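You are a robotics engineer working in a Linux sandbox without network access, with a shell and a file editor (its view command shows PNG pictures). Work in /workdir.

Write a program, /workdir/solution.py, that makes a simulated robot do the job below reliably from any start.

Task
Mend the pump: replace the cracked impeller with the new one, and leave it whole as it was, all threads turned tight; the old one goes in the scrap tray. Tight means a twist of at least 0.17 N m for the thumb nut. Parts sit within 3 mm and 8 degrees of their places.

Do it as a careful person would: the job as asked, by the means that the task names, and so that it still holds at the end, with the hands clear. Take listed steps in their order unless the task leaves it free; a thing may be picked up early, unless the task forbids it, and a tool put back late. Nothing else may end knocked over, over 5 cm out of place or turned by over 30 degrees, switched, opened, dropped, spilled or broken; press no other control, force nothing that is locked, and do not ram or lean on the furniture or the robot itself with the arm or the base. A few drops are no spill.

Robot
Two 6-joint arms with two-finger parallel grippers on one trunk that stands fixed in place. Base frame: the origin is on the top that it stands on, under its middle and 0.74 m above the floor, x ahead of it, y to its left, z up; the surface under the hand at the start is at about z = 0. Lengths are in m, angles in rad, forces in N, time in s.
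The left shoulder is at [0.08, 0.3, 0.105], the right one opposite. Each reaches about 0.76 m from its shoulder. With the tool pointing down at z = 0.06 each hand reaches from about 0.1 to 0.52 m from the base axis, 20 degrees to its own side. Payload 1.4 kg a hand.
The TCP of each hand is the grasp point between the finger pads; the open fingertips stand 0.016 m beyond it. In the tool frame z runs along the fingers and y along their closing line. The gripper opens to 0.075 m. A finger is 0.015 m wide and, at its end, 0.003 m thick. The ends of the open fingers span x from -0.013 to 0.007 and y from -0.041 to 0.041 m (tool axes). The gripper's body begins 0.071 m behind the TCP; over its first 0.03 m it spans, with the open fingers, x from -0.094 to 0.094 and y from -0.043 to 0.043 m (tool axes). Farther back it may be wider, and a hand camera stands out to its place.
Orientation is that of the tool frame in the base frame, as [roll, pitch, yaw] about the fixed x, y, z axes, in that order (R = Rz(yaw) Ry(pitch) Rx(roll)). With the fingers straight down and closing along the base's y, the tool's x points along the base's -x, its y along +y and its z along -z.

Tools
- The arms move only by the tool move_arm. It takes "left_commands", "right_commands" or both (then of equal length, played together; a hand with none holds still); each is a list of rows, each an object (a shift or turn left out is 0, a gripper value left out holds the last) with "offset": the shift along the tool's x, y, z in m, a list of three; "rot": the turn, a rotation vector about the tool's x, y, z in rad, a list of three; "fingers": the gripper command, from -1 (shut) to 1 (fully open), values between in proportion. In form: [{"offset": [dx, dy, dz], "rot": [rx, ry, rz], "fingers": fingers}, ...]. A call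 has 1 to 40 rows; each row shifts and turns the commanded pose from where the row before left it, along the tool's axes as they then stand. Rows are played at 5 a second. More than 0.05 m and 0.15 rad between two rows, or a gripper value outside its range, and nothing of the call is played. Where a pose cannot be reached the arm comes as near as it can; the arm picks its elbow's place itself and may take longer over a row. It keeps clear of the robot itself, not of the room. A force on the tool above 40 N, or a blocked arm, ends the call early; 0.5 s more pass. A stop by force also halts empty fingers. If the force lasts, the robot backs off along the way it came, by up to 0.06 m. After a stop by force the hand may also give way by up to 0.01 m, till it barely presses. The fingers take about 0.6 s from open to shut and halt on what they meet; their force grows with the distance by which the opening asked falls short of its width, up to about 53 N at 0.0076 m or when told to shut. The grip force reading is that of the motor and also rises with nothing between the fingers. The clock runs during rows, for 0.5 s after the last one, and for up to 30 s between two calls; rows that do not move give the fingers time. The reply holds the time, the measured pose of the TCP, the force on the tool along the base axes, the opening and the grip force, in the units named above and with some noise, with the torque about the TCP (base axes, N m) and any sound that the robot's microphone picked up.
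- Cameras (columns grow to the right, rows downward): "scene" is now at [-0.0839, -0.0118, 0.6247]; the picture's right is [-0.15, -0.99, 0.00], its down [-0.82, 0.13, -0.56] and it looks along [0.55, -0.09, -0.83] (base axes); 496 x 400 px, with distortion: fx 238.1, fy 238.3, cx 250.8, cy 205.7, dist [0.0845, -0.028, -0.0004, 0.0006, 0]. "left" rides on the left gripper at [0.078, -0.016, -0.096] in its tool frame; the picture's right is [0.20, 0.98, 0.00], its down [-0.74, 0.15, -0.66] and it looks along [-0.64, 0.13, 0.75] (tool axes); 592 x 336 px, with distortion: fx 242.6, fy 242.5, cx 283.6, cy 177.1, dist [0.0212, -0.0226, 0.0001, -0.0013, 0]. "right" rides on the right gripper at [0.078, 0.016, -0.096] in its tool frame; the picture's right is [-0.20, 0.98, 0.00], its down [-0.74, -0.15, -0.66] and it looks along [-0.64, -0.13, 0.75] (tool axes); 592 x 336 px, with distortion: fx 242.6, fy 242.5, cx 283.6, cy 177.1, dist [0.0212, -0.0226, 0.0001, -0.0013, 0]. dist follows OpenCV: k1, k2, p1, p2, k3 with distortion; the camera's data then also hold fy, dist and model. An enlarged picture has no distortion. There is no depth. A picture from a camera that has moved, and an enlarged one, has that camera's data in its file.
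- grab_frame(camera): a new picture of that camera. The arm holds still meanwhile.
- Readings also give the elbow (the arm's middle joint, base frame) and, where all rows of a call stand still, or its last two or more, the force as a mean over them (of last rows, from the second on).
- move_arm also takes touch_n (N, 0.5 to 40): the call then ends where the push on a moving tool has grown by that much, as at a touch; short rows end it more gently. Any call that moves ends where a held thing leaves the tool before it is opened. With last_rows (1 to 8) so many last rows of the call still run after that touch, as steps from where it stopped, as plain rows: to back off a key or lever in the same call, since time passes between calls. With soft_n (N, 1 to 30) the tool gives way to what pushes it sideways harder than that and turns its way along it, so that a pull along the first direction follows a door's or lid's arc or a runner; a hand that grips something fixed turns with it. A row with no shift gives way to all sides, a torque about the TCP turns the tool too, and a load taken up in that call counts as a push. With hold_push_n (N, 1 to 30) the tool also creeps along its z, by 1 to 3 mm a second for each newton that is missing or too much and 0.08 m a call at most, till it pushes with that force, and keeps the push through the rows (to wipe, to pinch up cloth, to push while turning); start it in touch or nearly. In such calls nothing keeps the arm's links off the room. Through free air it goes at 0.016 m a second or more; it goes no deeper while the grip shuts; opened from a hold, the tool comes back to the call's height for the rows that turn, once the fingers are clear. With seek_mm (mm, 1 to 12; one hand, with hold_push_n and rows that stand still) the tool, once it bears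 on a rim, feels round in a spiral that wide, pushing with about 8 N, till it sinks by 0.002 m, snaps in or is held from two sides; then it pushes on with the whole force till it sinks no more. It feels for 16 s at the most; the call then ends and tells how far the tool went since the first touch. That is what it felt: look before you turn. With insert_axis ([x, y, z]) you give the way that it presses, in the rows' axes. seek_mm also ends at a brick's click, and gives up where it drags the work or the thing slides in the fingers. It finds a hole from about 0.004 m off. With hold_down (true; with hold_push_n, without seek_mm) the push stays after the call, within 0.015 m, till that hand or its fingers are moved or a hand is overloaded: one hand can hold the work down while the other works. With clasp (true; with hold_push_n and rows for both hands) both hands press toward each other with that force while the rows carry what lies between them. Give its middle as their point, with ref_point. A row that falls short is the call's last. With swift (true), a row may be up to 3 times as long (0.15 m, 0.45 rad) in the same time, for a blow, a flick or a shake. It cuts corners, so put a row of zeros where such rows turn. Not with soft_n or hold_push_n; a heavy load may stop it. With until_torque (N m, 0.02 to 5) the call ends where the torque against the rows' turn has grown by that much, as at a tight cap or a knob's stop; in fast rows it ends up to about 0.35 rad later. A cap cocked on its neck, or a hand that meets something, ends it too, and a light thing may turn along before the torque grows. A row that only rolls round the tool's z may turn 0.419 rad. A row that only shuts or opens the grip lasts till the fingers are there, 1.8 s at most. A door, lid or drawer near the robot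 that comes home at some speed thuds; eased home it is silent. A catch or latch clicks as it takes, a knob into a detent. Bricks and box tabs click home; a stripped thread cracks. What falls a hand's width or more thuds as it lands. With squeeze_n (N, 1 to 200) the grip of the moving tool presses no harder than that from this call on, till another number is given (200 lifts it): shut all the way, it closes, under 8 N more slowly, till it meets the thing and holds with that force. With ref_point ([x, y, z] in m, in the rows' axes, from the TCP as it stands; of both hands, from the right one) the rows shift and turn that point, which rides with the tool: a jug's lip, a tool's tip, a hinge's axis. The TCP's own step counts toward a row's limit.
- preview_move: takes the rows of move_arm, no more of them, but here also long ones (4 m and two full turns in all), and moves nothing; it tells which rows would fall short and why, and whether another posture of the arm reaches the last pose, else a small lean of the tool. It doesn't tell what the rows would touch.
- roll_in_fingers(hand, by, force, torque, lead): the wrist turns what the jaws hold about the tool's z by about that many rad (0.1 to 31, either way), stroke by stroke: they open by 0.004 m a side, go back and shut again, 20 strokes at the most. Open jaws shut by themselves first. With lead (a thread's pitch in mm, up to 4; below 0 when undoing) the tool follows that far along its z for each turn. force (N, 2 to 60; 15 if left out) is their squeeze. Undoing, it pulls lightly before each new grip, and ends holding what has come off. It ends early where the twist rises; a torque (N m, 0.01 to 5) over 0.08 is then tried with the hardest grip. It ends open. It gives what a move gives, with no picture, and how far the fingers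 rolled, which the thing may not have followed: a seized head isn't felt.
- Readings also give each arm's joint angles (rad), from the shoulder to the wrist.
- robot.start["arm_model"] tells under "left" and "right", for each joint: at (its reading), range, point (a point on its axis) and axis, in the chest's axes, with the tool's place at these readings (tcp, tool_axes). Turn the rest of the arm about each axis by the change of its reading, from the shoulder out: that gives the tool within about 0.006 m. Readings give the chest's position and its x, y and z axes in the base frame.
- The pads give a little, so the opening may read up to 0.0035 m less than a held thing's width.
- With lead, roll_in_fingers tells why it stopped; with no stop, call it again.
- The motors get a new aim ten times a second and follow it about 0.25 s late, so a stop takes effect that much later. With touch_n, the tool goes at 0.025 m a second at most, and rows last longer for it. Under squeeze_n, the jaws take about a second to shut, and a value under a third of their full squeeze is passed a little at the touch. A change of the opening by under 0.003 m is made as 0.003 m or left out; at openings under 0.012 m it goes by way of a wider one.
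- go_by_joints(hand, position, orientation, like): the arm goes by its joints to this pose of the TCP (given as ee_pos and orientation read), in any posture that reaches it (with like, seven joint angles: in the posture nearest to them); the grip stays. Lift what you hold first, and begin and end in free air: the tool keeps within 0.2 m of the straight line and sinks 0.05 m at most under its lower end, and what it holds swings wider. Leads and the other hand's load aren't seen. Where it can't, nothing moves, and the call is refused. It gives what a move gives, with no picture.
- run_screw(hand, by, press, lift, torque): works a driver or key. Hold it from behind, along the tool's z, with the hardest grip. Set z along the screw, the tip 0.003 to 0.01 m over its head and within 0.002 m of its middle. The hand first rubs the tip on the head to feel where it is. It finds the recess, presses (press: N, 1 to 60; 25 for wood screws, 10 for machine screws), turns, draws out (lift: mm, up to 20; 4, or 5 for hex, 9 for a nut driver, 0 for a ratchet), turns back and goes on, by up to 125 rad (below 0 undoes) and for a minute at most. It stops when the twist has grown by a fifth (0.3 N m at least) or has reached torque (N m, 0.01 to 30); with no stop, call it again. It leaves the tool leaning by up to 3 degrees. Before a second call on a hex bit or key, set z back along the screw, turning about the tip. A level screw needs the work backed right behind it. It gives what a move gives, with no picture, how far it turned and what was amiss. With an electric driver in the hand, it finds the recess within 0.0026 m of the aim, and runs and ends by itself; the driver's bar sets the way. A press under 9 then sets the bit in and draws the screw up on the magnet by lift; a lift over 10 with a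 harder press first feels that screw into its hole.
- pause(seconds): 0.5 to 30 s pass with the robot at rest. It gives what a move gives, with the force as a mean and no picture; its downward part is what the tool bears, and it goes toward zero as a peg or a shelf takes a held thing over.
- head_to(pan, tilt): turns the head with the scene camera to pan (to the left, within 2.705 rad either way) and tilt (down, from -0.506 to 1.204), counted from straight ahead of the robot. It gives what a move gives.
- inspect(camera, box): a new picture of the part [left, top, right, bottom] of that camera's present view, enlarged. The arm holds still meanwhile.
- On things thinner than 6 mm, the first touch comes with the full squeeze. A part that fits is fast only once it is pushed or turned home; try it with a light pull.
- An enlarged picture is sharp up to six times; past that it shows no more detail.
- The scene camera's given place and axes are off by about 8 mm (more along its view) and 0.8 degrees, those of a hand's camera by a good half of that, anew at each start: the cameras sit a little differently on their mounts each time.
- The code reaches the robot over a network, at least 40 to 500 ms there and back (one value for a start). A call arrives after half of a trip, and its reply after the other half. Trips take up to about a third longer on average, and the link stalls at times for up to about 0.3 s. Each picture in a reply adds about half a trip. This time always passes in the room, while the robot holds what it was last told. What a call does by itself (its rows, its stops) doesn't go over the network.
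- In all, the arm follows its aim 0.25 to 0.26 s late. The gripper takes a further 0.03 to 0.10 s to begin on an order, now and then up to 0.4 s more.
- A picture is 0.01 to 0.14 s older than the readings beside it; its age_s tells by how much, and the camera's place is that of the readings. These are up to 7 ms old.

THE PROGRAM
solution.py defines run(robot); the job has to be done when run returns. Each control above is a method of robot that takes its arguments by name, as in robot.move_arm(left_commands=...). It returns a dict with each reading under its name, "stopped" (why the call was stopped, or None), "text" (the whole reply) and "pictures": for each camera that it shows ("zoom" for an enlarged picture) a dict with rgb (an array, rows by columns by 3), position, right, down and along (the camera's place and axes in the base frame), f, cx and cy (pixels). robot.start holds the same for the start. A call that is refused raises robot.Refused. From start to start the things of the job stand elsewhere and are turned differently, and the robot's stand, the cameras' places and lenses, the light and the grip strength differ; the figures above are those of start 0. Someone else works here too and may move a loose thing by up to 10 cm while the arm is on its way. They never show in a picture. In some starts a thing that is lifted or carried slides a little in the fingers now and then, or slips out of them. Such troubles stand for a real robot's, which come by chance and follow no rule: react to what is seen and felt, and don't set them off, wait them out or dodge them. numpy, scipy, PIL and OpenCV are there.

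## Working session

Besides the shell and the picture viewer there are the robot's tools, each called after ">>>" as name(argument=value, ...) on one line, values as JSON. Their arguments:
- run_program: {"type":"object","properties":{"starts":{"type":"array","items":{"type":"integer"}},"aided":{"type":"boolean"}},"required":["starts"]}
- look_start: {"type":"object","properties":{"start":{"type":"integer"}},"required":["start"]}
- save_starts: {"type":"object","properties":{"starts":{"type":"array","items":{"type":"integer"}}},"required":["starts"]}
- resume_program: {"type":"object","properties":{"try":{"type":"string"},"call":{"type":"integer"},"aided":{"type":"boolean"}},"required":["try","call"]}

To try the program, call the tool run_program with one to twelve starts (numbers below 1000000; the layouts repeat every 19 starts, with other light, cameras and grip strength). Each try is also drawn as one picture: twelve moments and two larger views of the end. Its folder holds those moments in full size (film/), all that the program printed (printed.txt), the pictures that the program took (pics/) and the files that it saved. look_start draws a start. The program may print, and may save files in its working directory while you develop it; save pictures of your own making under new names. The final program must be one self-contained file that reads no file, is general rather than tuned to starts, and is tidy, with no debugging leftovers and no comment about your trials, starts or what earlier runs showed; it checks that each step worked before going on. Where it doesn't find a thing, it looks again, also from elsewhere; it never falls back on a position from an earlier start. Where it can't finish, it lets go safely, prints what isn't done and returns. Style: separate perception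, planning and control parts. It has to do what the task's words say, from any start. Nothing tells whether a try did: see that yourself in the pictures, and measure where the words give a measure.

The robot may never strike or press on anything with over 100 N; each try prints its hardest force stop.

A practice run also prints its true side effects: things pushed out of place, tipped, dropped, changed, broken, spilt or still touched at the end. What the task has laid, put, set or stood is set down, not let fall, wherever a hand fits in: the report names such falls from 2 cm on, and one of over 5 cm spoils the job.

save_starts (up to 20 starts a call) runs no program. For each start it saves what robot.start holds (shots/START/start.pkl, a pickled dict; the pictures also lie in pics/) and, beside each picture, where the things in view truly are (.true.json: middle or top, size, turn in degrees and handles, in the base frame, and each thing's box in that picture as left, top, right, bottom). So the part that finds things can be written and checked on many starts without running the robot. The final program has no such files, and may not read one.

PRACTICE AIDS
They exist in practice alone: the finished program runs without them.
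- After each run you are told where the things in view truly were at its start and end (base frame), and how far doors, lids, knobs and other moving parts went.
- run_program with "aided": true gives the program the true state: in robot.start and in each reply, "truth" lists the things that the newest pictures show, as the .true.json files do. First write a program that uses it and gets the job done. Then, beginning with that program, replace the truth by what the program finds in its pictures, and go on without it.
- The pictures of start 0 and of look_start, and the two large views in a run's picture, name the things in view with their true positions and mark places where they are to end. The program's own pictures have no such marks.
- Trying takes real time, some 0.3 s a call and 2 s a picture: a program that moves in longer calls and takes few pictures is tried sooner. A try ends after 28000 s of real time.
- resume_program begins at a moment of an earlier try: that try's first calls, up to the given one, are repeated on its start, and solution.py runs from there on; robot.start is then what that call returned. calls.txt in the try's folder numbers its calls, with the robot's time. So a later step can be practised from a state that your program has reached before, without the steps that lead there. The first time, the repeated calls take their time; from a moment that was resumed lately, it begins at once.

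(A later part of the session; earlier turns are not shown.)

```bash
cd /workdir && cat src/4_control.py && cat src/harness.py
```

```text
# ======================================================================================
# Control: one soft arm with its gripper and camera
# ======================================================================================

STIFFNESS = np.array([80, 80, 80, 10, 10, 10.0])                   # N m per rad of lag
STICKING = np.array([0.008, 0.016, 0.013, 0.009, 0.010, 0.011])    # lag at which a joint breaks loose
SLIDING = np.array([0.005, 0.010, 0.007, 0.005, 0.007, 0.007])     # lag while it slides
SCATTER = np.array([0.003, 0.0035, 0.004, 0.0035, 0.0025, 0.003])  # how far a small step strays
JOINT_SETS = [np.array(chosen) for chosen in itertools.product((False, True), repeat=6) if any(chosen)]
WIDEST = 0.075


class Arm:
    """Commands are kept as joint angles, so the lag behind them tells the load on each joint."""

    def __init__(self, robot, side):
        start = robot.start
        self.robot, self.side = robot, side
        self.motors = Chain(start["arm_model"][side], pose(start["chest position"], np.transpose(start["chest axes"])))
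        self.chain = self.motors
        self.errors = np.zeros(9)
        self.doubt = np.diag(np.square([0.02] * 3 + [0.04] * 3 + [0.015, 0.015, 0.02]))
        self.read(start)
        self.home, self.command, self.sent, self.holds = self.pose, None, None, None
        self.lens = View(start["pictures"][side])
        self.mount = inverse(self.pose) @ self.lens.pose

    @property
    def pose(self):
        return self.chain.pose(self.q)

    def read(self, reply):
        def reading(name):
            return reply[f"{self.side}_{name}"]
        T = pose(reading("ee_pos"), Rotation.from_euler("xyz", reading("orientation")).as_matrix())
        self.q = self.motors.solve(T, np.array(reading("joint angles"))[self.motors.joints], margin=-0.1)
        self.opening, self.twist = reading("opening"), reading("wrist_torque")[2]

    def resync(self):
        """Makes the command known by sending the arm to where it stands."""
        q = np.clip(self.q, self.motors.low + 0.005, self.motors.high - 0.005)
        T = self.motors.pose(q)
        try:
            self.read(self.robot.go_by_joints(hand=self.side, position=T[:3, 3].tolist(),
                                              orientation=Rotation.from_matrix(T[:3, :3]).as_euler("xyz").tolist()))
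        except self.robot.Refused:
            pass
        self.command = self.sent = q

    def play(self, steps, rest=1, **options):
        """Plays joint commands and, given as plain numbers, openings of the fingers."""
        if self.command is None:
            self.resync()
        rows, swift = [], False
        sag = self.straining(self.chain, self.holds.weight if self.holds else 0)
        for step in steps:
            if np.isscalar(step):
                rows.append({"fingers": float(np.clip(2 * step / WIDEST - 1, -1, 1))})
                continue
            self.command, step = step, np.clip(step + sag, self.motors.low + 0.004, self.motors.high - 0.004)
            size = gap(self.motors.pose(self.sent), self.motors.pose(step))
            pieces = int(max(np.linalg.norm(size[:3]) / 0.12, np.linalg.norm(size[3:]) / 0.44)) + 1
            swift |= np.linalg.norm(size[:3]) > 0.048 or np.linalg.norm(size[3:]) > 0.145
            for q in np.linspace(self.sent, step, pieces + 1)[1:]:
                move = inverse(self.motors.pose(self.sent)) @ self.motors.pose(q)
                rows.append({"offset": move[:3, 3].tolist(), "rot": Rotation.from_matrix(move[:3, :3]).as_rotvec().tolist()})
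                self.sent = q
        rows += [{} for _ in range(rest)]
        stopped = None
        while rows and not stopped:
            reply = self.robot.move_arm(**{f"{self.side}_commands": rows[:40]}, swift=bool(swift), **options)
            self.read(reply)
            rows, stopped = rows[40:], reply["stopped"]
        if stopped:
            self.resync()
        if self.holds and self.opening < self.holds.least_width:
            part, self.holds = self.holds, None
            part.pose = levelled(self.pose @ part.grip)
            raise Lost(part, self, "slipped out of the fingers")
        return not stopped

    def led(self, path, start=None):
        """Commands that run ahead of a joint path by as much as friction makes the joints trail."""
        way, commands = np.zeros(6), []
        for before, q in zip([self.q if start is None else start, *path], path):
            way = np.clip(way + (q - before) / 0.004, -1, 1)
            commands.append(q + way * SLIDING)
        return commands

    def straining(self, chain, force=0.0, twist=0.0):
        """The lag at which the joints exert an upward force and a twist about the vertical."""
        return chain.pose_and_jacobian(self.q)[1].T @ (0, 0, force, 0, 0, twist) / STIFFNESS

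    def glide(self, *legs, opening=None):
        """Moves through legs of tool poses, with a short halt at each corner."""
        poses = [T for leg in legs for T in leg + leg[-1:]]
        return self.play([opening] * (opening is not None) + self.led(self.chain.follow(poses, self.q)), rest=0)

    def move(self, goal, pace=0.008, opening=None):
        return self.glide(self.chain.sweep(self.pose, goal, pace, 0.2), opening=opening)

    def settle(self, chain, goal, tolerance, tries=10):
        """Nudges as few joints as it takes until the chain's end is within tolerance of the goal."""
        for attempt in range(tries + 1):
            T, J = chain.pose_and_jacobian(self.q)
            miss, J = gap(T, goal) / tolerance, J / np.array(tolerance)[:, None]
            if max(np.hypot(*miss[:2]), *np.abs(miss[2:])) < 1:
                return True
            if attempt == tries:
                return False
            options = []
            for chosen in JOINT_SETS:
                step = np.zeros(6)
                step[chosen] = np.linalg.lstsq(J[:, chosen], miss, rcond=None)[0]
                options.append((np.square(miss - J @ step).sum() + 0.6 * np.square(J * SCATTER * chosen).sum(), step))
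            step = min(options, key=lambda option: option[0])[1]
            kick = np.sign(step) * np.maximum(np.abs(step) + SLIDING, 1.1 * STICKING)
            self.play([self.q + kick, self.q + step + np.sign(step) * SLIDING])

    def dip(self, chain, depth, force):
        """Lowers the chain's end by the shoulder alone, so that no other joint strays, and leans on it."""
        lever = chain.pose_and_jacobian(self.q)[1][2, SHOULDER]
        shoulder = np.eye(6)[SHOULDER]
        angle = -depth / lever - np.sign(lever) * SLIDING[SHOULDER] - force * lever / STIFFNESS[SHOULDER]
        self.play([self.q + shoulder * angle * share for share in np.linspace(0, 1, 6)])

    def slide(self, chain, goal, most_force, step=0.004):
        """Pushes or pulls the chain's end straight to the goal, harder while it is held back."""
        way, force = np.sign(goal[2, 3] - chain.pose(self.q)[2, 3]), 0.0
        for _ in range(40):
            left = way * (goal[2, 3] - chain.pose(self.q)[2, 3])
            if left < 0.001 or force > most_force:
                break
            aim = chain.solve(raised(goal, -way * max(left - step, 0)), self.q)
            command = self.led([aim])[0] + self.straining(chain, way * force)
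            self.play(list(np.linspace(self.command, command, 3)[1:]))
            gain = left - way * (goal[2, 3] - chain.pose(self.q)[2, 3])
            force = max(force + (3 if gain < 0.3 * min(step, left) else -1.5 if gain > 1.2 * step else 0), 0)
        self.relax()
        return left < 0.001

    def seek(self, force):
        """Feels round in a small spiral until the held part sinks in."""
        self.play([], rest=5, hold_push_n=force, seek_mm=4)
        self.resync()

    def relax(self):
        self.play([self.q], rest=0)

    def shut(self, squeeze):
        self.play([self.q, 0.0], rest=0, squeeze_n=squeeze)

    def let_go(self, opening):
        self.holds = None
        self.play([self.q, opening], rest=0)

    # ---- the hand's camera

    def picture(self, points):
        """A picture from the hand, enlarged on the given points."""
        self.lens.pose = self.pose @ self.mount
        view = View(self.robot.inspect(camera=self.side, box=frame_around(self.lens, points))["pictures"]["zoom"])
        view.pose = self.lens.pose
        return view

    def look(self, points):
        """Such a picture with the fingers left out."""
        return self.picture(points).covering([apply(self.pose, corners) for corners in finger_solids(self.opening)])

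    def past_load(self, view):
        return view.covering(self.holds.solids(self.pose @ self.holds.grip), 0.002) if self.holds else view

    def find_camera(self):
        """Finds where the camera truly sits on the hand, from the outline of the open fingers."""
        view = self.picture(apply(self.pose, list(itertools.product((-0.03, 0.02), (-0.058, 0.058), (-0.01, 0.02)))))
        shape = finger_shape(self.opening, self.mount[:3, 3])
        fit = locate(view, shape, self.pose, span=0.012, depth=0.016, spread=(0.01,) * 3 + (0.007,) * 3)
        if fit.support > 0.5:
            self.mount = inverse(fit.pose) @ view.pose
        return fit.support > 0.5

    def uncertainty(self, T, sloppiness):
        """The covariance, in its own frame, of a fixed thing's pose as the hand sees it."""
        tool, J = self.chain.pose_and_jacobian(self.q)
        J = np.r_[J[:3] + np.cross(J[3:].T, T[:3, 3] - tool[:3, 3]).T, J[3:]]
        J = np.r_[T[:3, :3].T @ J[:3], T[:3, :3].T @ J[3:]]
        return sloppiness ** 2 * (J @ J.T + np.diag(np.square([0.05] * 3 + [0.3] * 3)))

    def correct(self, true_pose):
        """Learns the joints' offsets and the foot's place from a sighting of the tool's true pose."""
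        def foot_shift():
            return placed(*self.errors[6:8], 0, self.errors[8])
        T, J = self.motors.corrected(foot_shift(), self.errors[:6]).pose_and_jacobian(self.q)
        H = np.c_[J, np.eye(6)[:, :2], np.r_[np.cross(UP, T[:3, 3]), UP]]
        noise = 0.005 ** 2 * J @ J.T + np.diag(np.square([0.0005] * 3 + [0.005] * 3))
        self.doubt[:6, :6] += 0.002 ** 2 * np.eye(6)
        gain = self.doubt @ H.T @ np.linalg.inv(H @ self.doubt @ H.T + noise)
        self.errors = self.errors + gain @ gap(T, true_pose)
        self.doubt = self.doubt - gain @ H @ self.doubt
        offsets = self.motors.corrected(foot_shift(), 0).solve(true_pose, self.q + self.errors[:6], margin=-0.5) - self.q
        self.chain = self.motors.corrected(foot_shift(), offsets)


class Head:
    """The scene camera."""

    def __init__(self, robot):
        self.robot, self.mount = robot, np.eye(4)
        self.lens = View(robot.start["pictures"]["scene"])

    def look(self, points):
        """A picture from the head, enlarged on the given points."""
        aimed = copy.copy(self.lens)
        aimed.pose = aimed.pose @ self.mount
        view = View(self.robot.inspect(camera="scene", box=frame_around(aimed, points))["pictures"]["zoom"])
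        view.pose = view.pose @ self.mount
        return view

    def glances(self):
        """Whole pictures: first as the head stands, then turned to other parts of the table."""
        for aim in (None, (0.0, 1.0), (0.6, 1.0), (-0.6, 1.0), (0.0, 0.8)):
            if aim:
                self.robot.head_to(pan=aim[0], tilt=aim[1])
            self.lens = View(self.robot.grab_frame(camera="scene")["pictures"]["scene"])
            yield copy.copy(self.lens)

    def level(self, T):
        """Calibrates the camera on a thing seen at pose T that stands on the table; gives its pose after that."""
        camera = self.lens.pose @ self.mount
        tilt = levelled(T)[:3, :3] @ T[:3, :3].T
        fix = pose(camera[:3, 3] - tilt @ camera[:3, 3], tilt)
        fix = pose(-camera[:3, 2] * (fix @ T)[2, 3] / camera[2, 2]) @ fix
        self.mount = inverse(self.lens.pose) @ fix @ camera
        return fix @ T


def frame_around(view, points):
    """The box of a camera's picture that holds the points."""
    pixels = view.project(points).reshape(-1, 2)
    low = np.clip(pixels.min(0), 0, view.size - 30)
    high = np.clip(pixels.max(0), low + 30, view.size)
    return [int(value) for value in (*low, *high)]


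# ---------------------------------------------------------------- development harness
import pickle, traceback, time, sys
np.set_printoptions(precision=4, suppress=True, linewidth=200)
PICS = []; SEEN = set()
def log(*a):
    with open('log.txt', 'a') as f: _print(*a, file=f)
_print = print
def print(*a): log('PRINT', *a); _print(*a)
def mm(v): return '[' + ' '.join('%.1f' % (1000 * x) for x in v) + ']'
def dg(v): return '[' + ' '.join('%.1f' % np.degrees(x) for x in v) + ']'
class Counted:
    def __init__(s, robot, n=0): s.robot, s.n, s.start, s.Refused, s.last = robot, n, robot.start, robot.Refused, robot.start
    def __getattr__(s, k):
        if k.startswith('__'): raise AttributeError(k)
        def f(**kw):
            s.n += 1
            r = getattr(s.robot, k)(**kw)
            if 'time_s' in r and 'left_ee_pos' in r: s.last = r
            if r.get('truth'):
                s.truth = r['truth']
                for t in s.truth:
                    if 'centre' not in t or t['name'] == 'scrap': continue
                    key = (t['name'], tuple(t['centre']), t['yaw'], t.get('tilt'))
                    if key not in SEEN: SEEN.add(key); log('      T', *key)
            extra = [l for l in r['text'].split('\n') if not l.startswith(('left_', 'right_', 'chest', 'head', 'time_s', 'left joints', 'right joints'))]
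            if k in ('move_arm', 'go_by_joints') and (r.get('stopped') or extra): log('!!', s.n, k, r.get('stopped'), *extra)
            return r
        return f
def caller(depth=2):
    names = []; f = sys._getframe(depth)
    while f and len(names) < 3:
        if f.f_code.co_name not in ('wrapper', 'glide', 'run', '<lambda>', 'drive', 'measure', 'carry_out', '<genexpr>'): names.append(f.f_code.co_name)
        f = f.f_back
    return '<'.join(names)
_play = Arm.play
def play(s, *a, **k):
    try: return _play(s, *a, **k)
    finally:
        T = s.pose; r = s.robot.last; P = T @ s.holds.grip if s.holds else None
        log(s.robot.n, '%.0f' % r['time_s'], s.side[0], caller(), mm(T[:3, 3]), dg(T[:2, 2]), 'roll %.2f' % s.chain.roll_of(T), 'lag', ((s.sent - s.q) * 1000).round().astype(int),
            'f', r[s.side + '_wrist_force'], 'mz', r[s.side + '_wrist_torque'][2], 'w', s.opening, *(['part', mm(P[:3, 3])] if s.holds else []))
Arm.play = play
_locate = locate
def locate(view, shape, guess, *a, **k):
    t = time.time(); fit = _locate(view, shape, guess, *a, **k); d = gap(guess, fit.pose)
    log('   fit', len(PICS), caller(), '%.2f' % fit.support, fit.count, 'at', mm(fit.pose[:3, 3]), 'by', mm(d[:3]), dg(d[3:]), '%.1fs' % (time.time() - t))
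    v = copy.copy(view); v.channels = None; v.rgb = cv2.imencode('.png', view.rgb)[1]; v.covered = cv2.imencode('.png', view.covered)[1]
    PICS.append(dict(loose=1, view=v.__dict__, edges=shape.edges.tobytes(), posts=shape.posts, solids=shape.solids, guess=guess, a=a, k=k, fit=fit.pose, support=fit.support, tag=caller()))
    return fit
_correct = Arm.correct
def correct(s, T):
    d = gap(s.pose, T); _correct(s, T)
    log('   corrected', mm(d[:3]), dg(d[3:]), 'bias', dg(s.errors[:6]), mm(s.errors[6:8]), dg(s.errors[8:]))
Arm.correct = correct
CLASSES = {c.__name__: c for c in (Job, Arm, Head, Nut, Cover, Tray, Impeller, NewImpeller, Chain, Block, Shape, View)}
class Saver(pickle.Pickler):
    def persistent_id(s, o):
        if isinstance(o, Counted): return 'robot'
        if isinstance(o, type) and o.__name__ in CLASSES: return o.__name__
class Loader(pickle.Unpickler):
    def persistent_load(s, k): return s.robot if k == 'robot' else CLASSES[k]
def checkpoint(job, k):
    Saver(open('ck_%s.pkl' % k, 'wb')).dump((job, job.head.robot.n, None))
    log('CHECKPOINT', k, 'call', job.head.robot.n)
def restore(robot, path):
    l = Loader(open('/workdir/runs/' + path, 'rb')); l.robot = Counted(robot)
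    job, l.robot.n, _ = l.load()
    return job
def drive(robot, ck=None, first=0, last=99, then=None):
    k = None
    job = restore(robot, ck) if ck else Job(Counted(robot))
    try:
        for k, (name, step, *args) in list(enumerate(job.steps()))[first:last + 1]:
            log('=== STEP', k, name); job.carry_out(step, *args); checkpoint(job, k)
        if then: then(job)
    except Exception:
        log(traceback.format_exc()); _print('step', k, traceback.format_exc()[-250:])
    finally:
        pickle.dump(PICS, open('fits.pkl', 'wb'))
```

```bash
cd /workdir && sed -n 1,400p src/5_job.py
```

```text
# ======================================================================================
# The bench: what is where, and how to find out
# ======================================================================================

class Bench:
    """The pump's pose defines the frame in which the arms, once calibrated on it, and all things stand."""

    def __init__(self, robot):
        self.head, self.arms = Head(robot), [Arm(robot, side) for side in ("left", "right")]
        self.nuts = [Nut(f"thumb nut {k + 1}", stud) for k, stud in enumerate(STUDS)]
        self.cover, self.tray = Cover("cover"), Tray("scrap tray")
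        self.old, self.new = Impeller("cracked impeller"), NewImpeller("new impeller", fitted=False)
        self.parts = self.nuts + [self.cover, self.old, self.new]
        self.pump = self.leaflet = None

    def other(self, arm):
        return self.arms[arm is self.arms[0]]

    def in_pump(self, part, z):
        """A part's pose on its axis in the pump, turned as it was built in."""
        return self.pump @ placed(*part.axis[:2], z, VANE_ANGLE * isinstance(part, Impeller))

    def standing(self):
        """The parts whose places are known and which are not in a hand."""
        return [part for part in self.parts if part.pose is not None and all(arm.holds is not part for arm in self.arms)]

    def pump_shape(self, leave_out=None):
        """The pump as it stands now; a part that is being worked on only hides what is behind it."""
        closed = self.cover.fitted or leave_out is self.cover
        shape = board_shape() if closed else board_shape() + flange_shape()
        for nut in self.nuts:
            if not nut.fitted and nut is not leave_out:
                shape += stud_shape(COVER_TOP if closed else FLANGE).mapped(shift=nut.axis)
        for part in self.parts:
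            if part.fitted:
                seated = part.seated.mapped(shift=part.axis + (part.seat if part.pose is None else part.pose[2, 3]) * UP)
                if part is leave_out or isinstance(part, Impeller):
                    seated = Shape(posts=seated.posts)
                shape += seated.loosened() if part is self.cover else seated
        return shape

    def blocks(self, arm, leave_out=(), pump=True):
        """What an arm has to keep clear of."""
        found = [Block(self.leaflet @ pose(rotation=turn([0, LEAFLET_LEAN, 0])) @ pose((0.05, 0, 0.15)), (0.05, 0.21, 0.15)),
                 Block(self.other(arm).pose @ pose((0, 0, -0.13)), (0.1, 0.055, 0.15)), Block.standing(np.eye(4), 1.0, radius=0.05)]
        found += [Block.standing(placed(*each.chain.foot[:2]), 0.15, radius=0.07) for each in self.arms]
        if self.tray.pose is not None and self.tray not in leave_out:
            found.append(Block.standing(self.tray.pose, TRAY_TOP, TRAY_HALF))
        if pump:
            found += [Block.standing(self.pump, BOARD_TOP + 0.002, BOARD_HALF), Block.standing(self.pump, 0.062, (0.014, 0.087)),
                      Block.standing(self.pump, COVER_TOP, radius=0.05)]
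            found += [Block.standing(self.pump @ pose(stud), STUD_TIP, radius=0.005) for stud in STUDS]
        for part in self.standing():
            if part not in leave_out and (pump or not part.fitted):
                found += [Block.standing(levelled(part.pose), top, radius=radius) for radius, _, top in part.tiers]
        return found

    def ground(self, spots):
        """Points of the table, lifted onto the tray's floor, the pump's board or the pump where they lie under these."""
        local = apply(inverse(self.pump), spots)[..., :2]
        heights = BOARD_TOP * np.all(np.abs(local) < BOARD_HALF, axis=-1)
        heights[np.linalg.norm(local, axis=-1) < 0.05] = COVER_TOP if self.cover.fitted else FLANGE
        if self.tray.pose is not None:
            heights[self.tray.contains(spots)] = TRAY_FLOOR
        return spots + heights[..., None] * UP

    def old_in_tray(self):
        return self.tray.contains(ring(0.02, 0, 8) + self.old.pose[:3, 3]).all() and self.old.pose[2, 3] < TRAY_FLOOR + 0.008

    # ---- looking from the head

    def find_pump(self):
        """Finds the leaflet, whose drawings would mislead, and then the pump; levels the head's camera on it."""
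        stray = (0.03, 0.03, 0.015, 0.014, 0.014)
        for view in self.head.glances():
            guess, = sweep_grid(view, leaflet_shape(), grid(TABLE, 0.012), np.radians(np.arange(-60, 61, 4)), 1)
            leaflet = locate(view, leaflet_shape(), guess, 0.015, spread=(0.02, 0.02, 0.008, 0.014, 0.014, 0.1)).pose
            for guess in blobs(view.covering([apply(leaflet, LEAFLET)]), YELLOW, grid(TABLE, 0.00625), COVER_TOP, 3):
                zoom = self.head.look(apply(guess, drum(0.12, 0, 0.06)))
                cover = locate(zoom, cover_shape(), raised(guess, FLANGE), 0.04, 0.01, spread=stray + (1e-3,))
                fit = locate(zoom, self.pump_shape(), raised(cover.pose, -FLANGE), 0.003, yaws=np.radians(np.arange(0, 360, 5)), spread=stray + (30,))
                if fit.support > 0.4:
                    self.pump = self.head.level(fit.pose)
                    view.pose = view.pose @ self.head.mount
                    self.leaflet = locate(view, leaflet_shape(), placed(*leaflet[:2, 3], 0, heading(leaflet[:3, 0])), 0.03,
                                          spread=(0.03, 0.03, 0.002, 0.004, 0.004, 0.1)).pose
                    return
        raise Trouble("the pump cannot be found")

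    # ---- looking from either camera

    def spot(self, camera, thing, area):
        """Looks for a thing in an area, past all that is known to be something else; tells whether it is found."""
        afar = camera is self.head
        known = [apply(self.leaflet, LEAFLET)] + [apply(self.pump, drum(0.05, SEAT, FLANGE))] * afar
        for part in self.standing():
            if part is not thing:
                known += [solid for solid in part.solids(part.pose) if np.ptp(solid[:, 2]) > 0.0045 or afar]

        def look(points):
            view = camera.look(points).covering(known)
            return view if afar else camera.past_load(view)
        ground = np.array if thing is self.tray else self.ground
        for guess in thing.candidates(look(grid(area, 0.02)), area, ground):
            fit = thing.measure(look(thing.bounds(guess, 0.035)), guess, 0.02, (0.03, 0.0005, 0.004) if afar else (0.03, 0.008, 0.06), True)
            if fit.support > 0.5 and fit.count > 30 and fit.pose[2, 3] > ground(fit.pose[None, :3, 3] * (1, 1, 0))[0, 2] - 0.004:
                thing.pose = fit.pose
                return True
        return False

    # ---- looking from a hand

    def sight_pump(self, arm, leave_out=None, span=0.006):
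        """Calibrates an arm on the pump where it stands; gives the picture with its camera put right."""
        for span in (span, 0.02, 0.04):
            rings = [ring(0.061 + span, 0.06), ring(0.046 + span, 0.1)] + [ring(0.1, BOARD_TOP)] * (self.cover in (arm.holds, leave_out))
            view = arm.look(apply(self.pump, np.vstack(rings)))
            fit = locate(arm.past_load(view), self.pump_shape(leave_out), self.pump, span, 0.6 * span * (span > 0.01),
                         spread=arm.uncertainty(self.pump, span))
            if fit.support > 0.45 and fit.count > 40:
                arm.correct(self.pump @ inverse(fit.pose) @ arm.pose)
                view.pose = arm.pose @ arm.mount
                return view
        raise Trouble("the pump was not recognised from the hand")

    def gauge(self, arm, part, span=0.004):
        """Measures how high a part stands on its axis in the pump; tells whether it is on that axis."""
        guess = pose(self.in_pump(part, part.pose[2, 3])[:3, 3], levelled(part.pose)[:3, :3])
        fit = locate(self.sight_pump(arm, part), part.seated, guess, span,
                     spread=(0.0003, 0.0003, 1.5 * span, 0.005, 0.005, 0.1 if isinstance(part, Impeller) else 1e-3))
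        if fit.support < 0.35 or apart(fit.pose, guess) > 0.003 or fit.pose[2, 3] < part.seat - 0.003:
            return False
        part.pose = pose(self.in_pump(part, fit.pose[2, 3])[:3, 3], levelled(fit.pose)[:3, :3])
        return True

    def regard(self, arm, thing, span, any_turn=False):
        """Measures a standing thing from close by; tells whether it is still about where it was."""
        view = arm.past_load(arm.look(thing.bounds(thing.pose, span + 0.008)))
        fit = thing.measure(view, thing.pose, span, (0.02, 0.003, 0.01), any_turn)
        if fit.support > 0.45:
            thing.pose = fit.pose
        return fit.support > 0.45

    def regard_grip(self, arm, view=None):
        """Measures how the held part sits in the fingers."""
        part = arm.holds
        guess = arm.pose @ part.grip
        squash = (part.grip[1, :3], min((arm.opening + 0.0011) / part.width, 1)) if part.soft else None
        view = view or arm.look(part.bounds(guess, 0.015))
        for span, tilt in ((0.003, 0.03), (0.012, 0.15)):
            fit = part.measure(view, guess, span, (span, span, tilt), squash=squash)
            if fit.support > 0.55:
                part.grip = inverse(arm.pose) @ fit.pose
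                return


# ======================================================================================
# Handling: moving about, searching, picking, placing and mating
# ======================================================================================

VIEWING_HEIGHT = 0.135


def around(spot, reach=0.14):
    return spot[:2] - reach, spot[:2] + reach


class Handling(Bench):
    def __init__(self, robot):
        super().__init__(robot)
        self.sighted, self.away = [], []

    # ---- moving about

    def load_points(self, arm):
        points = hand_points(arm.opening)
        return np.vstack([points, arm.holds.bounds(arm.holds.grip)]) if arm.holds else points

    def travel(self, arm, goal, opening=None, leave_out=()):
        """Takes an arm to a tool pose over everything in between; the other arm makes way first."""
        self.go_home(self.other(arm))
        self.away = [arm]
        points = self.load_points(arm) if opening is None else np.vstack([hand_points(arm.opening), hand_points(opening)])
        arm.resync()
        if not arm.glide(*route(arm.chain, arm.q, goal, points, self.blocks(arm, leave_out)), opening=opening):
            raise Trouble(f"the {arm.side} arm is blocked")

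    def go_home(self, arm):
        if arm in self.away:
            self.travel(arm, arm.home)
            self.away = []

    def clear_hands(self):
        for arm in self.arms:
            self.go_home(arm)

    def reach_cost(self, arm, position):
        return best_grasp(arm.chain, position, 0.01, hand_points(0.04), self.blocks(arm, pump=False)[:1])[1]

    def arm_for(self, *positions):
        return min(self.arms, key=lambda arm: sum(self.reach_cost(arm, position) + np.linalg.norm(position - arm.chain.foot)
                                                  for position in positions))

    def meet_pump(self, arm):
        """An arm's first look at the pump, from a safe distance."""
        if arm in self.sighted:
            return
        if not arm.find_camera():
            raise Trouble(f"the fingers were not recognised in the {arm.side} camera")
        centre = self.pump[:3, 3]
        spot = centre + 0.04 * unit((arm.chain.foot - centre) * (1, 1, 0)) + 0.145 * UP
        self.travel(arm, best_grasp(arm.chain, spot, 0, hand_points(WIDEST), self.blocks(arm))[0])
        self.sight_pump(arm, span=0.035)
        self.sight_pump(arm)
        self.sighted.append(arm)

    # ---- searching

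    def lookouts(self, near, arm):
        """Brings the cameras to one view after another, nearest first; yields each with the area it shows."""
        if arm:
            yield arm, around(near)
        self.clear_hands()
        yield self.head, around(near) if arm else TABLE
        places = sorted(grid(((0.17, -0.3), (0.45, 0.31)), 0.12).reshape(-1, 3), key=lambda place: np.linalg.norm(place - near))
        for place in places[:9]:
            arm = self.arm_for(place + VIEWING_HEIGHT * UP)
            self.meet_pump(arm)
            tool, cost = best_grasp(arm.chain, place + VIEWING_HEIGHT * UP, 0, self.load_points(arm), self.blocks(arm))
            if cost < 20:
                self.travel(arm, tool)
                yield arm, around(place)
        self.clear_hands()
        for _ in self.head.glances():
            for place in places[::3]:
                yield self.head, around(place)

    def search(self, thing, arm=None):
        """Finds a thing whose place is not known; arm is the one that has just missed it."""
        last = self.pump if thing.pose is None else thing.pose
        if isinstance(thing, Part) and arm:
            thing.fitted = False
            if apart(last, self.in_pump(thing, 0)) < 0.03:
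                thing.pose = pose(np.r_[last[:2, 3], (thing.seat + thing.entry) / 2], last[:3, :3])
                with contextlib.suppress(Trouble):
                    if self.gauge(arm, thing, 0.014):
                        thing.fitted = thing.pose[2, 3] < thing.entry - thing.bite
                        return
        thing.pose = None
        if not any(self.spot(camera, thing, area) for camera, area in self.lookouts(last[:3, 3], arm)):
            raise Trouble(f"the {thing.name} cannot be found")
        if thing.marks:
            thing.pose = thing.pose @ placed(0, 0, 0, thing.period * round(gap(thing.pose, last)[5] / thing.period))

    # ---- picking and placing

    def close_on(self, arm, part, squeeze=None):
        """Shuts the fingers on a part; tells whether they met it."""
        arm.shut(squeeze or part.squeeze)
        if not part.least_width < arm.opening < part.width + 0.003:
            return False
        if part.period is None:
            part.pose = placed(*part.pose[:3, 3], tool_yaw(arm.pose))
        arm.holds, part.grip = part, inverse(arm.pose) @ part.pose
        part.grip[1, 3] = 0
        return True

    def grip(self, arm, part, goal, opening):
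        """Lowers the open fingers round a part that stands under them and shuts them; else backs off."""
        above = raised(goal, part.headroom + 0.004)
        if np.linalg.norm(gap(arm.pose, above)[:3]) > 0.004:
            arm.move(above, opening=opening)
        arm.settle(arm.chain, above, (0.0018, 0.0018, 0.005, 0.02, 0.02, 0.05), tries=4)
        arm.move(goal, 0.006)
        arm.settle(arm.chain, goal, (0.0025, 0.0025, 0.002, 0.02, 0.02, 0.05), tries=3)
        if abs(arm.pose[2, 3] - goal[2, 3]) < 0.004 and self.close_on(arm, part):
            return True
        self.release(arm, part, opening)
        return False

    def release(self, arm, part, opening=None):
        """Opens the fingers round a part and rises from it."""
        arm.let_go(opening or part.open_width)
        arm.move(raised(arm.pose, part.headroom + 0.012), 0.012)

    def take_from_pump(self, arm, part, roll, opening):
        """Grips a part that sits in the pump."""
        self.meet_pump(arm)
        goal = arm.chain.tool_at(part.grasp_point(), roll)
        self.travel(arm, raised(goal, part.headroom + 0.01), opening)
        for _ in range(3):
            self.sight_pump(arm)
            if self.grip(arm, part, goal, opening):
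                return
        raise Lost(part, arm, "could not be gripped")

    def pick_up(self, arm, part, extra=lambda T: 0.0):
        """Grips a part that stands loose and lifts it a little; extra is a further cost of each grasp."""
        self.meet_pump(arm)
        points, blocks = hand_points(part.open_width), self.blocks(arm, [part])
        for _ in range(3):
            for height, span in ((0.04, 0.02), (part.headroom + 0.008, 0.005)):
                goal, _ = best_grasp(arm.chain, part.grasp_point(), 0.04, points, blocks, extra)
                self.travel(arm, raised(goal, height), part.open_width, [part] * (span < 0.01))
                if not self.regard(arm, part, span, any_turn=span > 0.01):
                    raise Lost(part, arm, "is no longer where it stood")
            if self.grip(arm, part, pointing_down(part.grasp_point(), tool_yaw(goal)), part.open_width):
                arm.move(raised(arm.pose, 0.015))
                return
        raise Trouble(f"the {part.name} could not be picked up")

    def fetch(self, arm, part, extra=lambda T: 0.0):
        """Picks a part up; where it stands out of this arm's reach, the other arm brings it nearer."""
        helper = self.other(arm)
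        if self.reach_cost(arm, part.grasp_point()) > self.reach_cost(helper, part.grasp_point()) + 5:
            self.pick_up(helper, part)
            self.set_down(helper, self.resting_place(part, self.arms))
        self.pick_up(arm, part, extra)

    def resting_place(self, part, arms):
        """A free place on the table, near the pump and in easy reach of these arms."""
        spots = grid(((0.15, -0.33), (0.45, 0.34)), 0.015).reshape(-1, 3)
        blocks = self.blocks(arms[0], [part])
        room = np.min([block.distance(spots + 0.002 * UP) for block in blocks], axis=0) - part.radius
        offset = spots - self.pump[:3, 3]
        costs = np.linalg.norm(offset, axis=1) + 0.3 * offset[:, 0].clip(0) + 2 * (0.045 - room).clip(0) + 20 * (0.02 - room).clip(0)
        for arm in arms:
            reach = np.linalg.norm((spots - arm.chain.foot)[:, :2], axis=1)
            costs += 3 * (0.2 - reach).clip(0) + 3 * (reach - 0.38).clip(0)

        def full_cost(k):
            return costs[k] + 0.05 * sum(best_grasp(arm.chain, spots[k] + part.hold_at * UP, 0.04, hand_points(part.open_width),
                                                    self.blocks(arm, [part]))[1] for arm in arms)
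        return spots[min(np.argsort(costs)[:12], key=full_cost)]

    def carry_over(self, arm, spot, height, leave_out=()):
        """Brings the held part to a height above a spot; gives the pose in which it would stand there."""
        part = arm.holds
        tool, _ = best_grasp(arm.chain, spot + part.hold_at * UP, 0.04, hand_points(part.open_width), self.blocks(arm, leave_out))
        goal = pose(spot, levelled(tool @ part.grip)[:3, :3])
        self.travel(arm, raised(goal, height) @ inverse(part.grip), leave_out=leave_out)
        return goal

    def set_down(self, arm, spot, leave_out=()):
        """Stands the held part on a spot, feeling for the surface, and sees that it stays there."""
        part = arm.holds
        goal = self.carry_over(arm, spot, 0.02, leave_out)
        self.regard_grip(arm)
        arm.move(raised(goal, 0.004) @ inverse(part.grip), 0.006)
        arm.slide(arm.chain.carrying(part.grip), raised(goal, -0.012), most_force=4)
        part.pose = levelled(arm.pose @ part.grip)
        self.release(arm, part)
        if not self.regard(arm, part, 0.008):
            raise Lost(part, arm, "does not stand where it was put")

    def put_aside(self, arm, part):
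        """Leaves a part that has come off the pump standing on the table."""
        if not arm.holds and part.pose[2, 3] > 0.008:
            self.fetch(arm, part)
        if arm.holds:
            self.set_down(arm, self.resting_place(part, [arm]))

    def free_hands(self):
        """Lets go of whatever is held, where it is safe to, and rises clear."""
        for arm in self.away:
            if arm.holds and not arm.holds.fitted:
                self.put_aside(arm, arm.holds)
            else:
                arm.let_go(max(arm.opening, NUT_OPENING))
                arm.move(raised(arm.pose, 0.025), 0.012)

    # ---- mating

    def hover(self, arm, aim):
        """Holds the part where a dip of the shoulder will bring it to the aim, as the camera confirms."""
        part = arm.holds
        tolerance = np.array([0.0008, 0.0008, 0.002, 0.02, 0.02, part.turn_play])
        for looks in range(5):
            self.regard_grip(arm, self.sight_pump(arm))
            chain = arm.chain.carrying(part.grip)
            q = chain.solve(aim, arm.q)
            q[SHOULDER] += 0.0055 / chain.pose_and_jacobian(q)[1][2, SHOULDER]
            miss = gap(chain.pose(arm.q), chain.pose(q))
            if looks == 4 or max(np.hypot(*miss[:2]) / tolerance[0], *np.abs(miss / tolerance)) < 1.4:
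                return chain
            if np.linalg.norm(miss[:3]) > 0.005 or abs(miss[5]) > 0.05 + part.turn_play:
                arm.move(chain.pose(q) @ inverse(part.grip), 0.005)
            arm.settle(chain, chain.pose(q), tolerance, tries=5)

    def press_home(self, arm):
        """Pushes the held part straight down as far as it goes."""
        part = arm.holds
        chain = arm.chain.carrying(part.grip)
        now = levelled(chain.pose(arm.q))
        arm.slide(chain, raised(now, part.seat - 0.012 - now[2, 3]), part.push)

    def mate(self, arm, contact):
        """Brings the held part to the pose where it meets the pump, feels for the fit and pushes it on.
```

```bash
cd /workdir && sed -n 400,680p src/5_job.py
```

```text
        """Brings the held part to the pose where it meets the pump, feels for the fit and pushes it on.

        A part that stays on top is at a known height, which shows how far along its line of sight the
        camera misplaces it; the next aim allows for that."""
        part, error = arm.holds, np.zeros(3)
        self.travel(arm, raised(contact, 0.012) @ inverse(part.grip) @ pose((-0.03 * (part is self.cover), 0, 0)))
        for _ in range(5):
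            chain = self.hover(arm, pose(error) @ contact)
            entry = part.entry + error[2]
            arm.dip(chain, chain.pose(arm.q)[2, 3] - entry + 0.005, force=1.5)
            arm.shut(FIRM)
            if chain.pose(arm.q)[2, 3] > entry - part.bite and not part.soft:
                arm.seek(max(part.push / 2, 3))
            self.press_home(arm)
            if chain.pose(arm.q)[2, 3] > entry - part.bite - 0.005:
                self.regard_grip(arm, self.sight_pump(arm))
            now = levelled(arm.pose @ part.grip)
            if now[2, 3] < entry - part.bite and apart(now, contact) < 0.004:
                part.fitted, part.pose = True, pose(self.in_pump(part, now[2, 3])[:3, 3], now[:3, :3])
                return
            sight = now[:3, 3] - (arm.pose @ arm.mount)[:3, 3]
            if abs(now[2, 3] - part.entry) < 0.005:
                error = sight / sight[2] * np.clip(now[2, 3] - part.entry, -0.003, 0.003)
            arm.slide(chain, raised(now, part.entry + 0.009 - now[2, 3]), part.push + 4)
            arm.shut(part.squeeze)
        raise Trouble(f"the {part.name} would not go on")


# ======================================================================================
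# The job
# ======================================================================================

LEAD = 0.001 / (2 * np.pi)  # of the studs' thread, per radian
THREAD_START = 0.082        # height of a nut's foot where its thread takes
TIGHT, TWIST = 0.17, 0.29   # N m: the twist that is asked for, and the twist aimed at
NUT_OPENING = 0.034


class Job(Handling):
    """Each step starts from what is known at the time, so that it can be taken up again after a mishap."""

    def __init__(self, robot):
        super().__init__(robot)
        self.worker, self.drag = None, []

    def survey(self):
        self.find_pump()
        for part in self.nuts + [self.cover, self.old]:
            part.pose = self.in_pump(part, part.seat)
        self.worker = min(self.arms, key=lambda arm: np.linalg.norm(arm.chain.foot - self.pump[:3, 3]))
        self.search(self.tray)
        self.search(self.new)

    # ---- the thumb nuts

    def nut_rolls(self, arm, nut):
        position = self.in_pump(nut, COVER_TOP + 0.003 + nut.hold_at)[:3, 3]
        low, high = stroke_range(arm.chain, position, 0.012, hand_points(NUT_OPENING), self.blocks(arm, pump=False))
        if high - low < 0.5:
            raise Trouble(f"there is no room to turn the {nut.name}")
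        return low, high

    def wind(self, arm, nut, roll, push=0.0):
        """Turns a gripped nut until the tool has this roll, following its thread."""
        start = arm.chain.roll_of(arm.pose)
        centre = np.r_[nut.pose[:2, 3], arm.pose[2, 3]]
        poses = arm.chain.sweep(arm.chain.tool_at(centre, start),
                                arm.chain.tool_at(centre + ((roll - start) * LEAD - push) * UP, roll), turn_pace=0.38)
        arm.play(arm.led(arm.chain.follow(poses, arm.q)), rest=0)
        angle = wrap(arm.chain.roll_of(arm.pose) - roll) + roll - start
        nut.pose = raised(nut.pose, angle * LEAD)
        return angle

    def regrip(self, arm, nut, roll, trim, look, squeeze=FIRM):
        """Opens the fingers, swings them back round a nut and shuts them; trim learns what the swing misses by."""
        arm.holds = None
        goal = arm.chain.tool_at(nut.grasp_point(), roll)
        start = arm.chain.tool_at(nut.grasp_point(), arm.chain.roll_of(arm.pose))
        poses = arm.chain.sweep(start, pose(trim) @ goal, turn_pace=0.38)
        arm.play([arm.q, NUT_OPENING] + arm.led(arm.chain.follow(poses, arm.q)), rest=0)
        trim[:] = np.clip(trim + 0.5 * gap(arm.pose, goal)[:3], -0.003, 0.003)
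        for _ in range(2):
            if look:
                self.gauge(arm, nut)
            arm.settle(arm.chain, arm.chain.tool_at(nut.grasp_point(), roll), (0.0025, 0.0025, 0.0025, 0.025, 0.025, 0.1), tries=3)
            if self.close_on(arm, nut, squeeze):
                return
            arm.let_go(NUT_OPENING)
            look = True
        raise Lost(nut, arm, "could not be gripped")

    def lifts_off(self, arm, roll):
        """Pulls lightly on a gripped nut; tells whether it has left its stud."""
        height = arm.pose[2, 3]
        upright = arm.chain.tool_at(arm.pose[:3, 3], roll)
        arm.move(raised(upright, 0.007))
        if arm.pose[2, 3] > height + 0.0015:
            arm.slide(arm.chain, raised(upright, 0.011), most_force=7)
            if arm.pose[2, 3] > height + 0.007:
                return True
            arm.move(upright)
        return False

    def unscrew(self, nut):
        arm = self.worker
        if nut.fitted:
            low, high = self.nut_rolls(arm, nut)
            self.take_from_pump(arm, nut, low, NUT_OPENING)
            trim, turned = np.zeros(3), 0.0
            for strokes in itertools.count():
                turned += self.wind(arm, nut, high)
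                if nut.pose[2, 3] > THREAD_START - 0.0003 and self.lifts_off(arm, high):
                    break
                if turned > 12 * 2 * np.pi or strokes > 80:
                    raise Trouble(f"the {nut.name} does not come off")
                self.regrip(arm, nut, low, trim, look=strokes % 4 == 0)
            nut.fitted = False
        self.put_aside(arm, nut)

    def screw_on(self, nut):
        arm = self.worker
        low, high = self.nut_rolls(arm, nut)
        if nut.fitted:
            self.take_from_pump(arm, nut, high, NUT_OPENING)
        else:
            self.fetch(arm, nut)
            contact = self.in_pump(nut, nut.entry)[:3, 3]
            self.mate(arm, placed(*contact, tool_yaw(arm.chain.tool_at(contact, min(high, MOST_ROLL - 0.25)))))
        trim = np.zeros(3)
        for strokes in range(int(14 * 2 * np.pi / (high - low))):
            left, starting = (nut.pose[2, 3] - nut.seat) / LEAD, nut.pose[2, 3] > THREAD_START - 0.001
            self.wind(arm, nut, np.clip(high - left, low, high), push=0.002 * starting)
            if left < high - low:
                return self.release(arm, nut, NUT_OPENING)
            self.drag.append(arm.twist)
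            self.regrip(arm, nut, high, trim, starting or strokes % 3 == 0 or left < 2 * (high - low), SLIPPING)
        raise Trouble(f"the {nut.name} does not run down its stud")

    def turn_tight(self, arm, nut, high, low, twists):
        """Turns a nut on in small steps; tells whether the twist, less the arm's own drag, got well above tight."""
        drag = np.clip(np.median(self.drag), 0.04, 0.12)
        centre, roll = np.r_[nut.pose[:2, 3], arm.pose[2, 3]], high
        while roll > low:
            roll -= 0.06 if max(twists[-3:]) > 0.08 else 0.18
            arm.play(arm.led([arm.chain.solve(arm.chain.tool_at(centre, roll), arm.q)]), rest=2)
            twists.append(arm.twist - drag)
            slipping = sum(twist > 1.2 * TIGHT for twist in twists) >= 10
            if min(twists[-1], twists[-2] + 0.07) >= TWIST or slipping:
                return True
        return False

    def tighten(self, nut):
        arm = self.worker
        low, high = self.nut_rolls(arm, nut)
        self.take_from_pump(arm, nut, high, NUT_OPENING)
        twists = [0.1]  # the nut may be down already, so the first steps are small
        for _ in range(6):
            if self.turn_tight(arm, nut, high, low, twists):
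                self.release(arm, nut, NUT_OPENING)
                if not self.gauge(arm, nut) or nut.pose[2, 3] > nut.seat + 0.0025:
                    raise Trouble(f"the {nut.name} is not seen down on the cover")
                return
            self.regrip(arm, nut, high, np.zeros(3), look=True)
        raise Trouble(f"the {nut.name} does not get tight")

    # ---- the cover and the impellers

    def take_by_the_middle(self, arm, part):
        above = self.in_pump(part, part.entry + part.hold_at)[:3, 3]
        tool, _ = best_grasp(arm.chain, above, 0.016, hand_points(part.open_width), self.blocks(arm, pump=False))
        self.take_from_pump(arm, part, arm.chain.roll_of(tool), part.open_width)

    def draw_out(self, arm, part, most_force):
        self.take_by_the_middle(arm, part)
        chain = arm.chain.carrying(part.grip)
        arm.slide(chain, raised(part.pose, part.entry + 0.006 - part.pose[2, 3]), most_force)
        if chain.pose(arm.q)[2, 3] < part.entry:
            raise Trouble(f"the {part.name} is stuck")
        part.fitted = False

    def take_off_cover(self):
        if self.cover.fitted:
            self.draw_out(self.worker, self.cover, 20)
        self.put_aside(self.worker, self.cover)

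    def scrap_old(self):
        if self.old_in_tray():
            return
        arm = self.arm_for(self.old.grasp_point() + 0.03 * UP, self.tray.pose[:3, 3] + 0.06 * UP)
        if self.old.fitted:
            self.draw_out(arm, self.old, 33)
        else:
            self.fetch(arm, self.old)
        for _ in range(3):
            self.carry_over(arm, self.tray.pose[:3, 3], TRAY_TOP + 0.018)
            if self.regard(arm, self.tray, 0.02):
                break
            self.search(self.tray, arm)
        self.set_down(arm, self.tray.pose[:3, 3] * (1, 1, 0) + TRAY_FLOOR * UP, [self.tray])
        if not self.regard(arm, self.tray, 0.01):
            raise Lost(self.tray, arm, "is no longer where it stood")
        if not self.old_in_tray():
            raise Trouble(f"the {self.old.name} is not in the tray")

    def best_entry(self, arm, part, grip):
        """The cost of the best pose in which a part with this grip can meet the pump, and that pose."""
        points, blocks, choices = hand_points(part.open_width), self.blocks(arm, pump=False), []
        for yaw in np.arange(0, 2 * np.pi - 0.01, part.period):
            contact = self.in_pump(part, part.entry) @ placed(0, 0, 0, yaw)
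            tool = raised(contact, 0.005) @ inverse(grip)
            strain = 100 * max(abs(arm.chain.roll_of(tool)) - MOST_ROLL + 0.15, 0) + 3 * (part is self.cover and yaw > 0)
            choices.append((strain + (grasp_cost(arm.chain, tool, 0.01, points, blocks) if strain < 20 else 1e3), contact))
        return min(choices, key=lambda choice: choice[0])

    def install(self, arm, part):
        """Fits a part and sees that it is home."""
        if part.fitted:
            self.take_by_the_middle(arm, part)
            arm.shut(FIRM)
            self.press_home(arm)
            part.pose = levelled(arm.pose @ part.grip)
        else:
            self.fetch(arm, part, lambda T: self.best_entry(arm, part, inverse(T) @ levelled(part.pose))[0])
            self.mate(arm, self.best_entry(arm, part, part.grip)[1])
        self.release(arm, part)
        if not self.gauge(arm, part, 0.006):
            raise Lost(part, arm, "is not seen in its place")
        if part.pose[2, 3] > part.seat + 0.002:
            raise Trouble(f"the {part.name} is not home")
        part.pose[2, 3] = part.seat

    def fit_new(self):
        self.install(self.arm_for(self.new.grasp_point() + 0.02 * UP, self.pump[:3, 3] + 0.12 * UP), self.new)

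    # ---- the whole

    def steps(self):
        return ([("find the pump and the parts", self.survey)]
                + [(f"take off {nut.name}", self.unscrew, nut) for nut in self.nuts]
                + [("take off the cover", self.take_off_cover), ("put the cracked impeller in the tray", self.scrap_old),
                   ("fit the new impeller", self.fit_new), ("put the cover on", lambda: self.install(self.worker, self.cover))]
                + [(f"screw on {nut.name}", self.screw_on, nut) for nut in self.nuts]
                + [(f"tighten {nut.name}", self.tighten, nut) for nut in self.nuts[::-1]]
                + [("clear the hands", self.clear_hands)])

    def carry_out(self, step, *args):
        """Does a step; after a mishap it frees the hands, finds what is lost and takes the step up again."""
        lost = None
        for tries in itertools.count(1):
            try:
                if tries > 1:
                    self.free_hands()
                if lost:
                    self.search(lost.thing, lost.arm)
                    lost = None
                return step(*args)
            except Trouble as trouble:
                if tries == 5 or lost and not isinstance(trouble, Lost):
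                    raise
                print(f"{trouble}; trying again")
                lost = trouble if isinstance(trouble, Lost) else None


def run(robot):
    job = Job(robot)
    steps = job.steps()
    for k, (name, step, *args) in enumerate(steps):
        try:
            job.carry_out(step, *args)
        except (Trouble, robot.Refused) as trouble:
            print(f"Stopped, because {trouble}. Not done: {'; '.join(name for name, *_ in steps[k:])}.")
            with contextlib.suppress(Trouble, robot.Refused):
                job.free_hands()
                job.clear_hands()
            return
    print("The pump is mended.")
```

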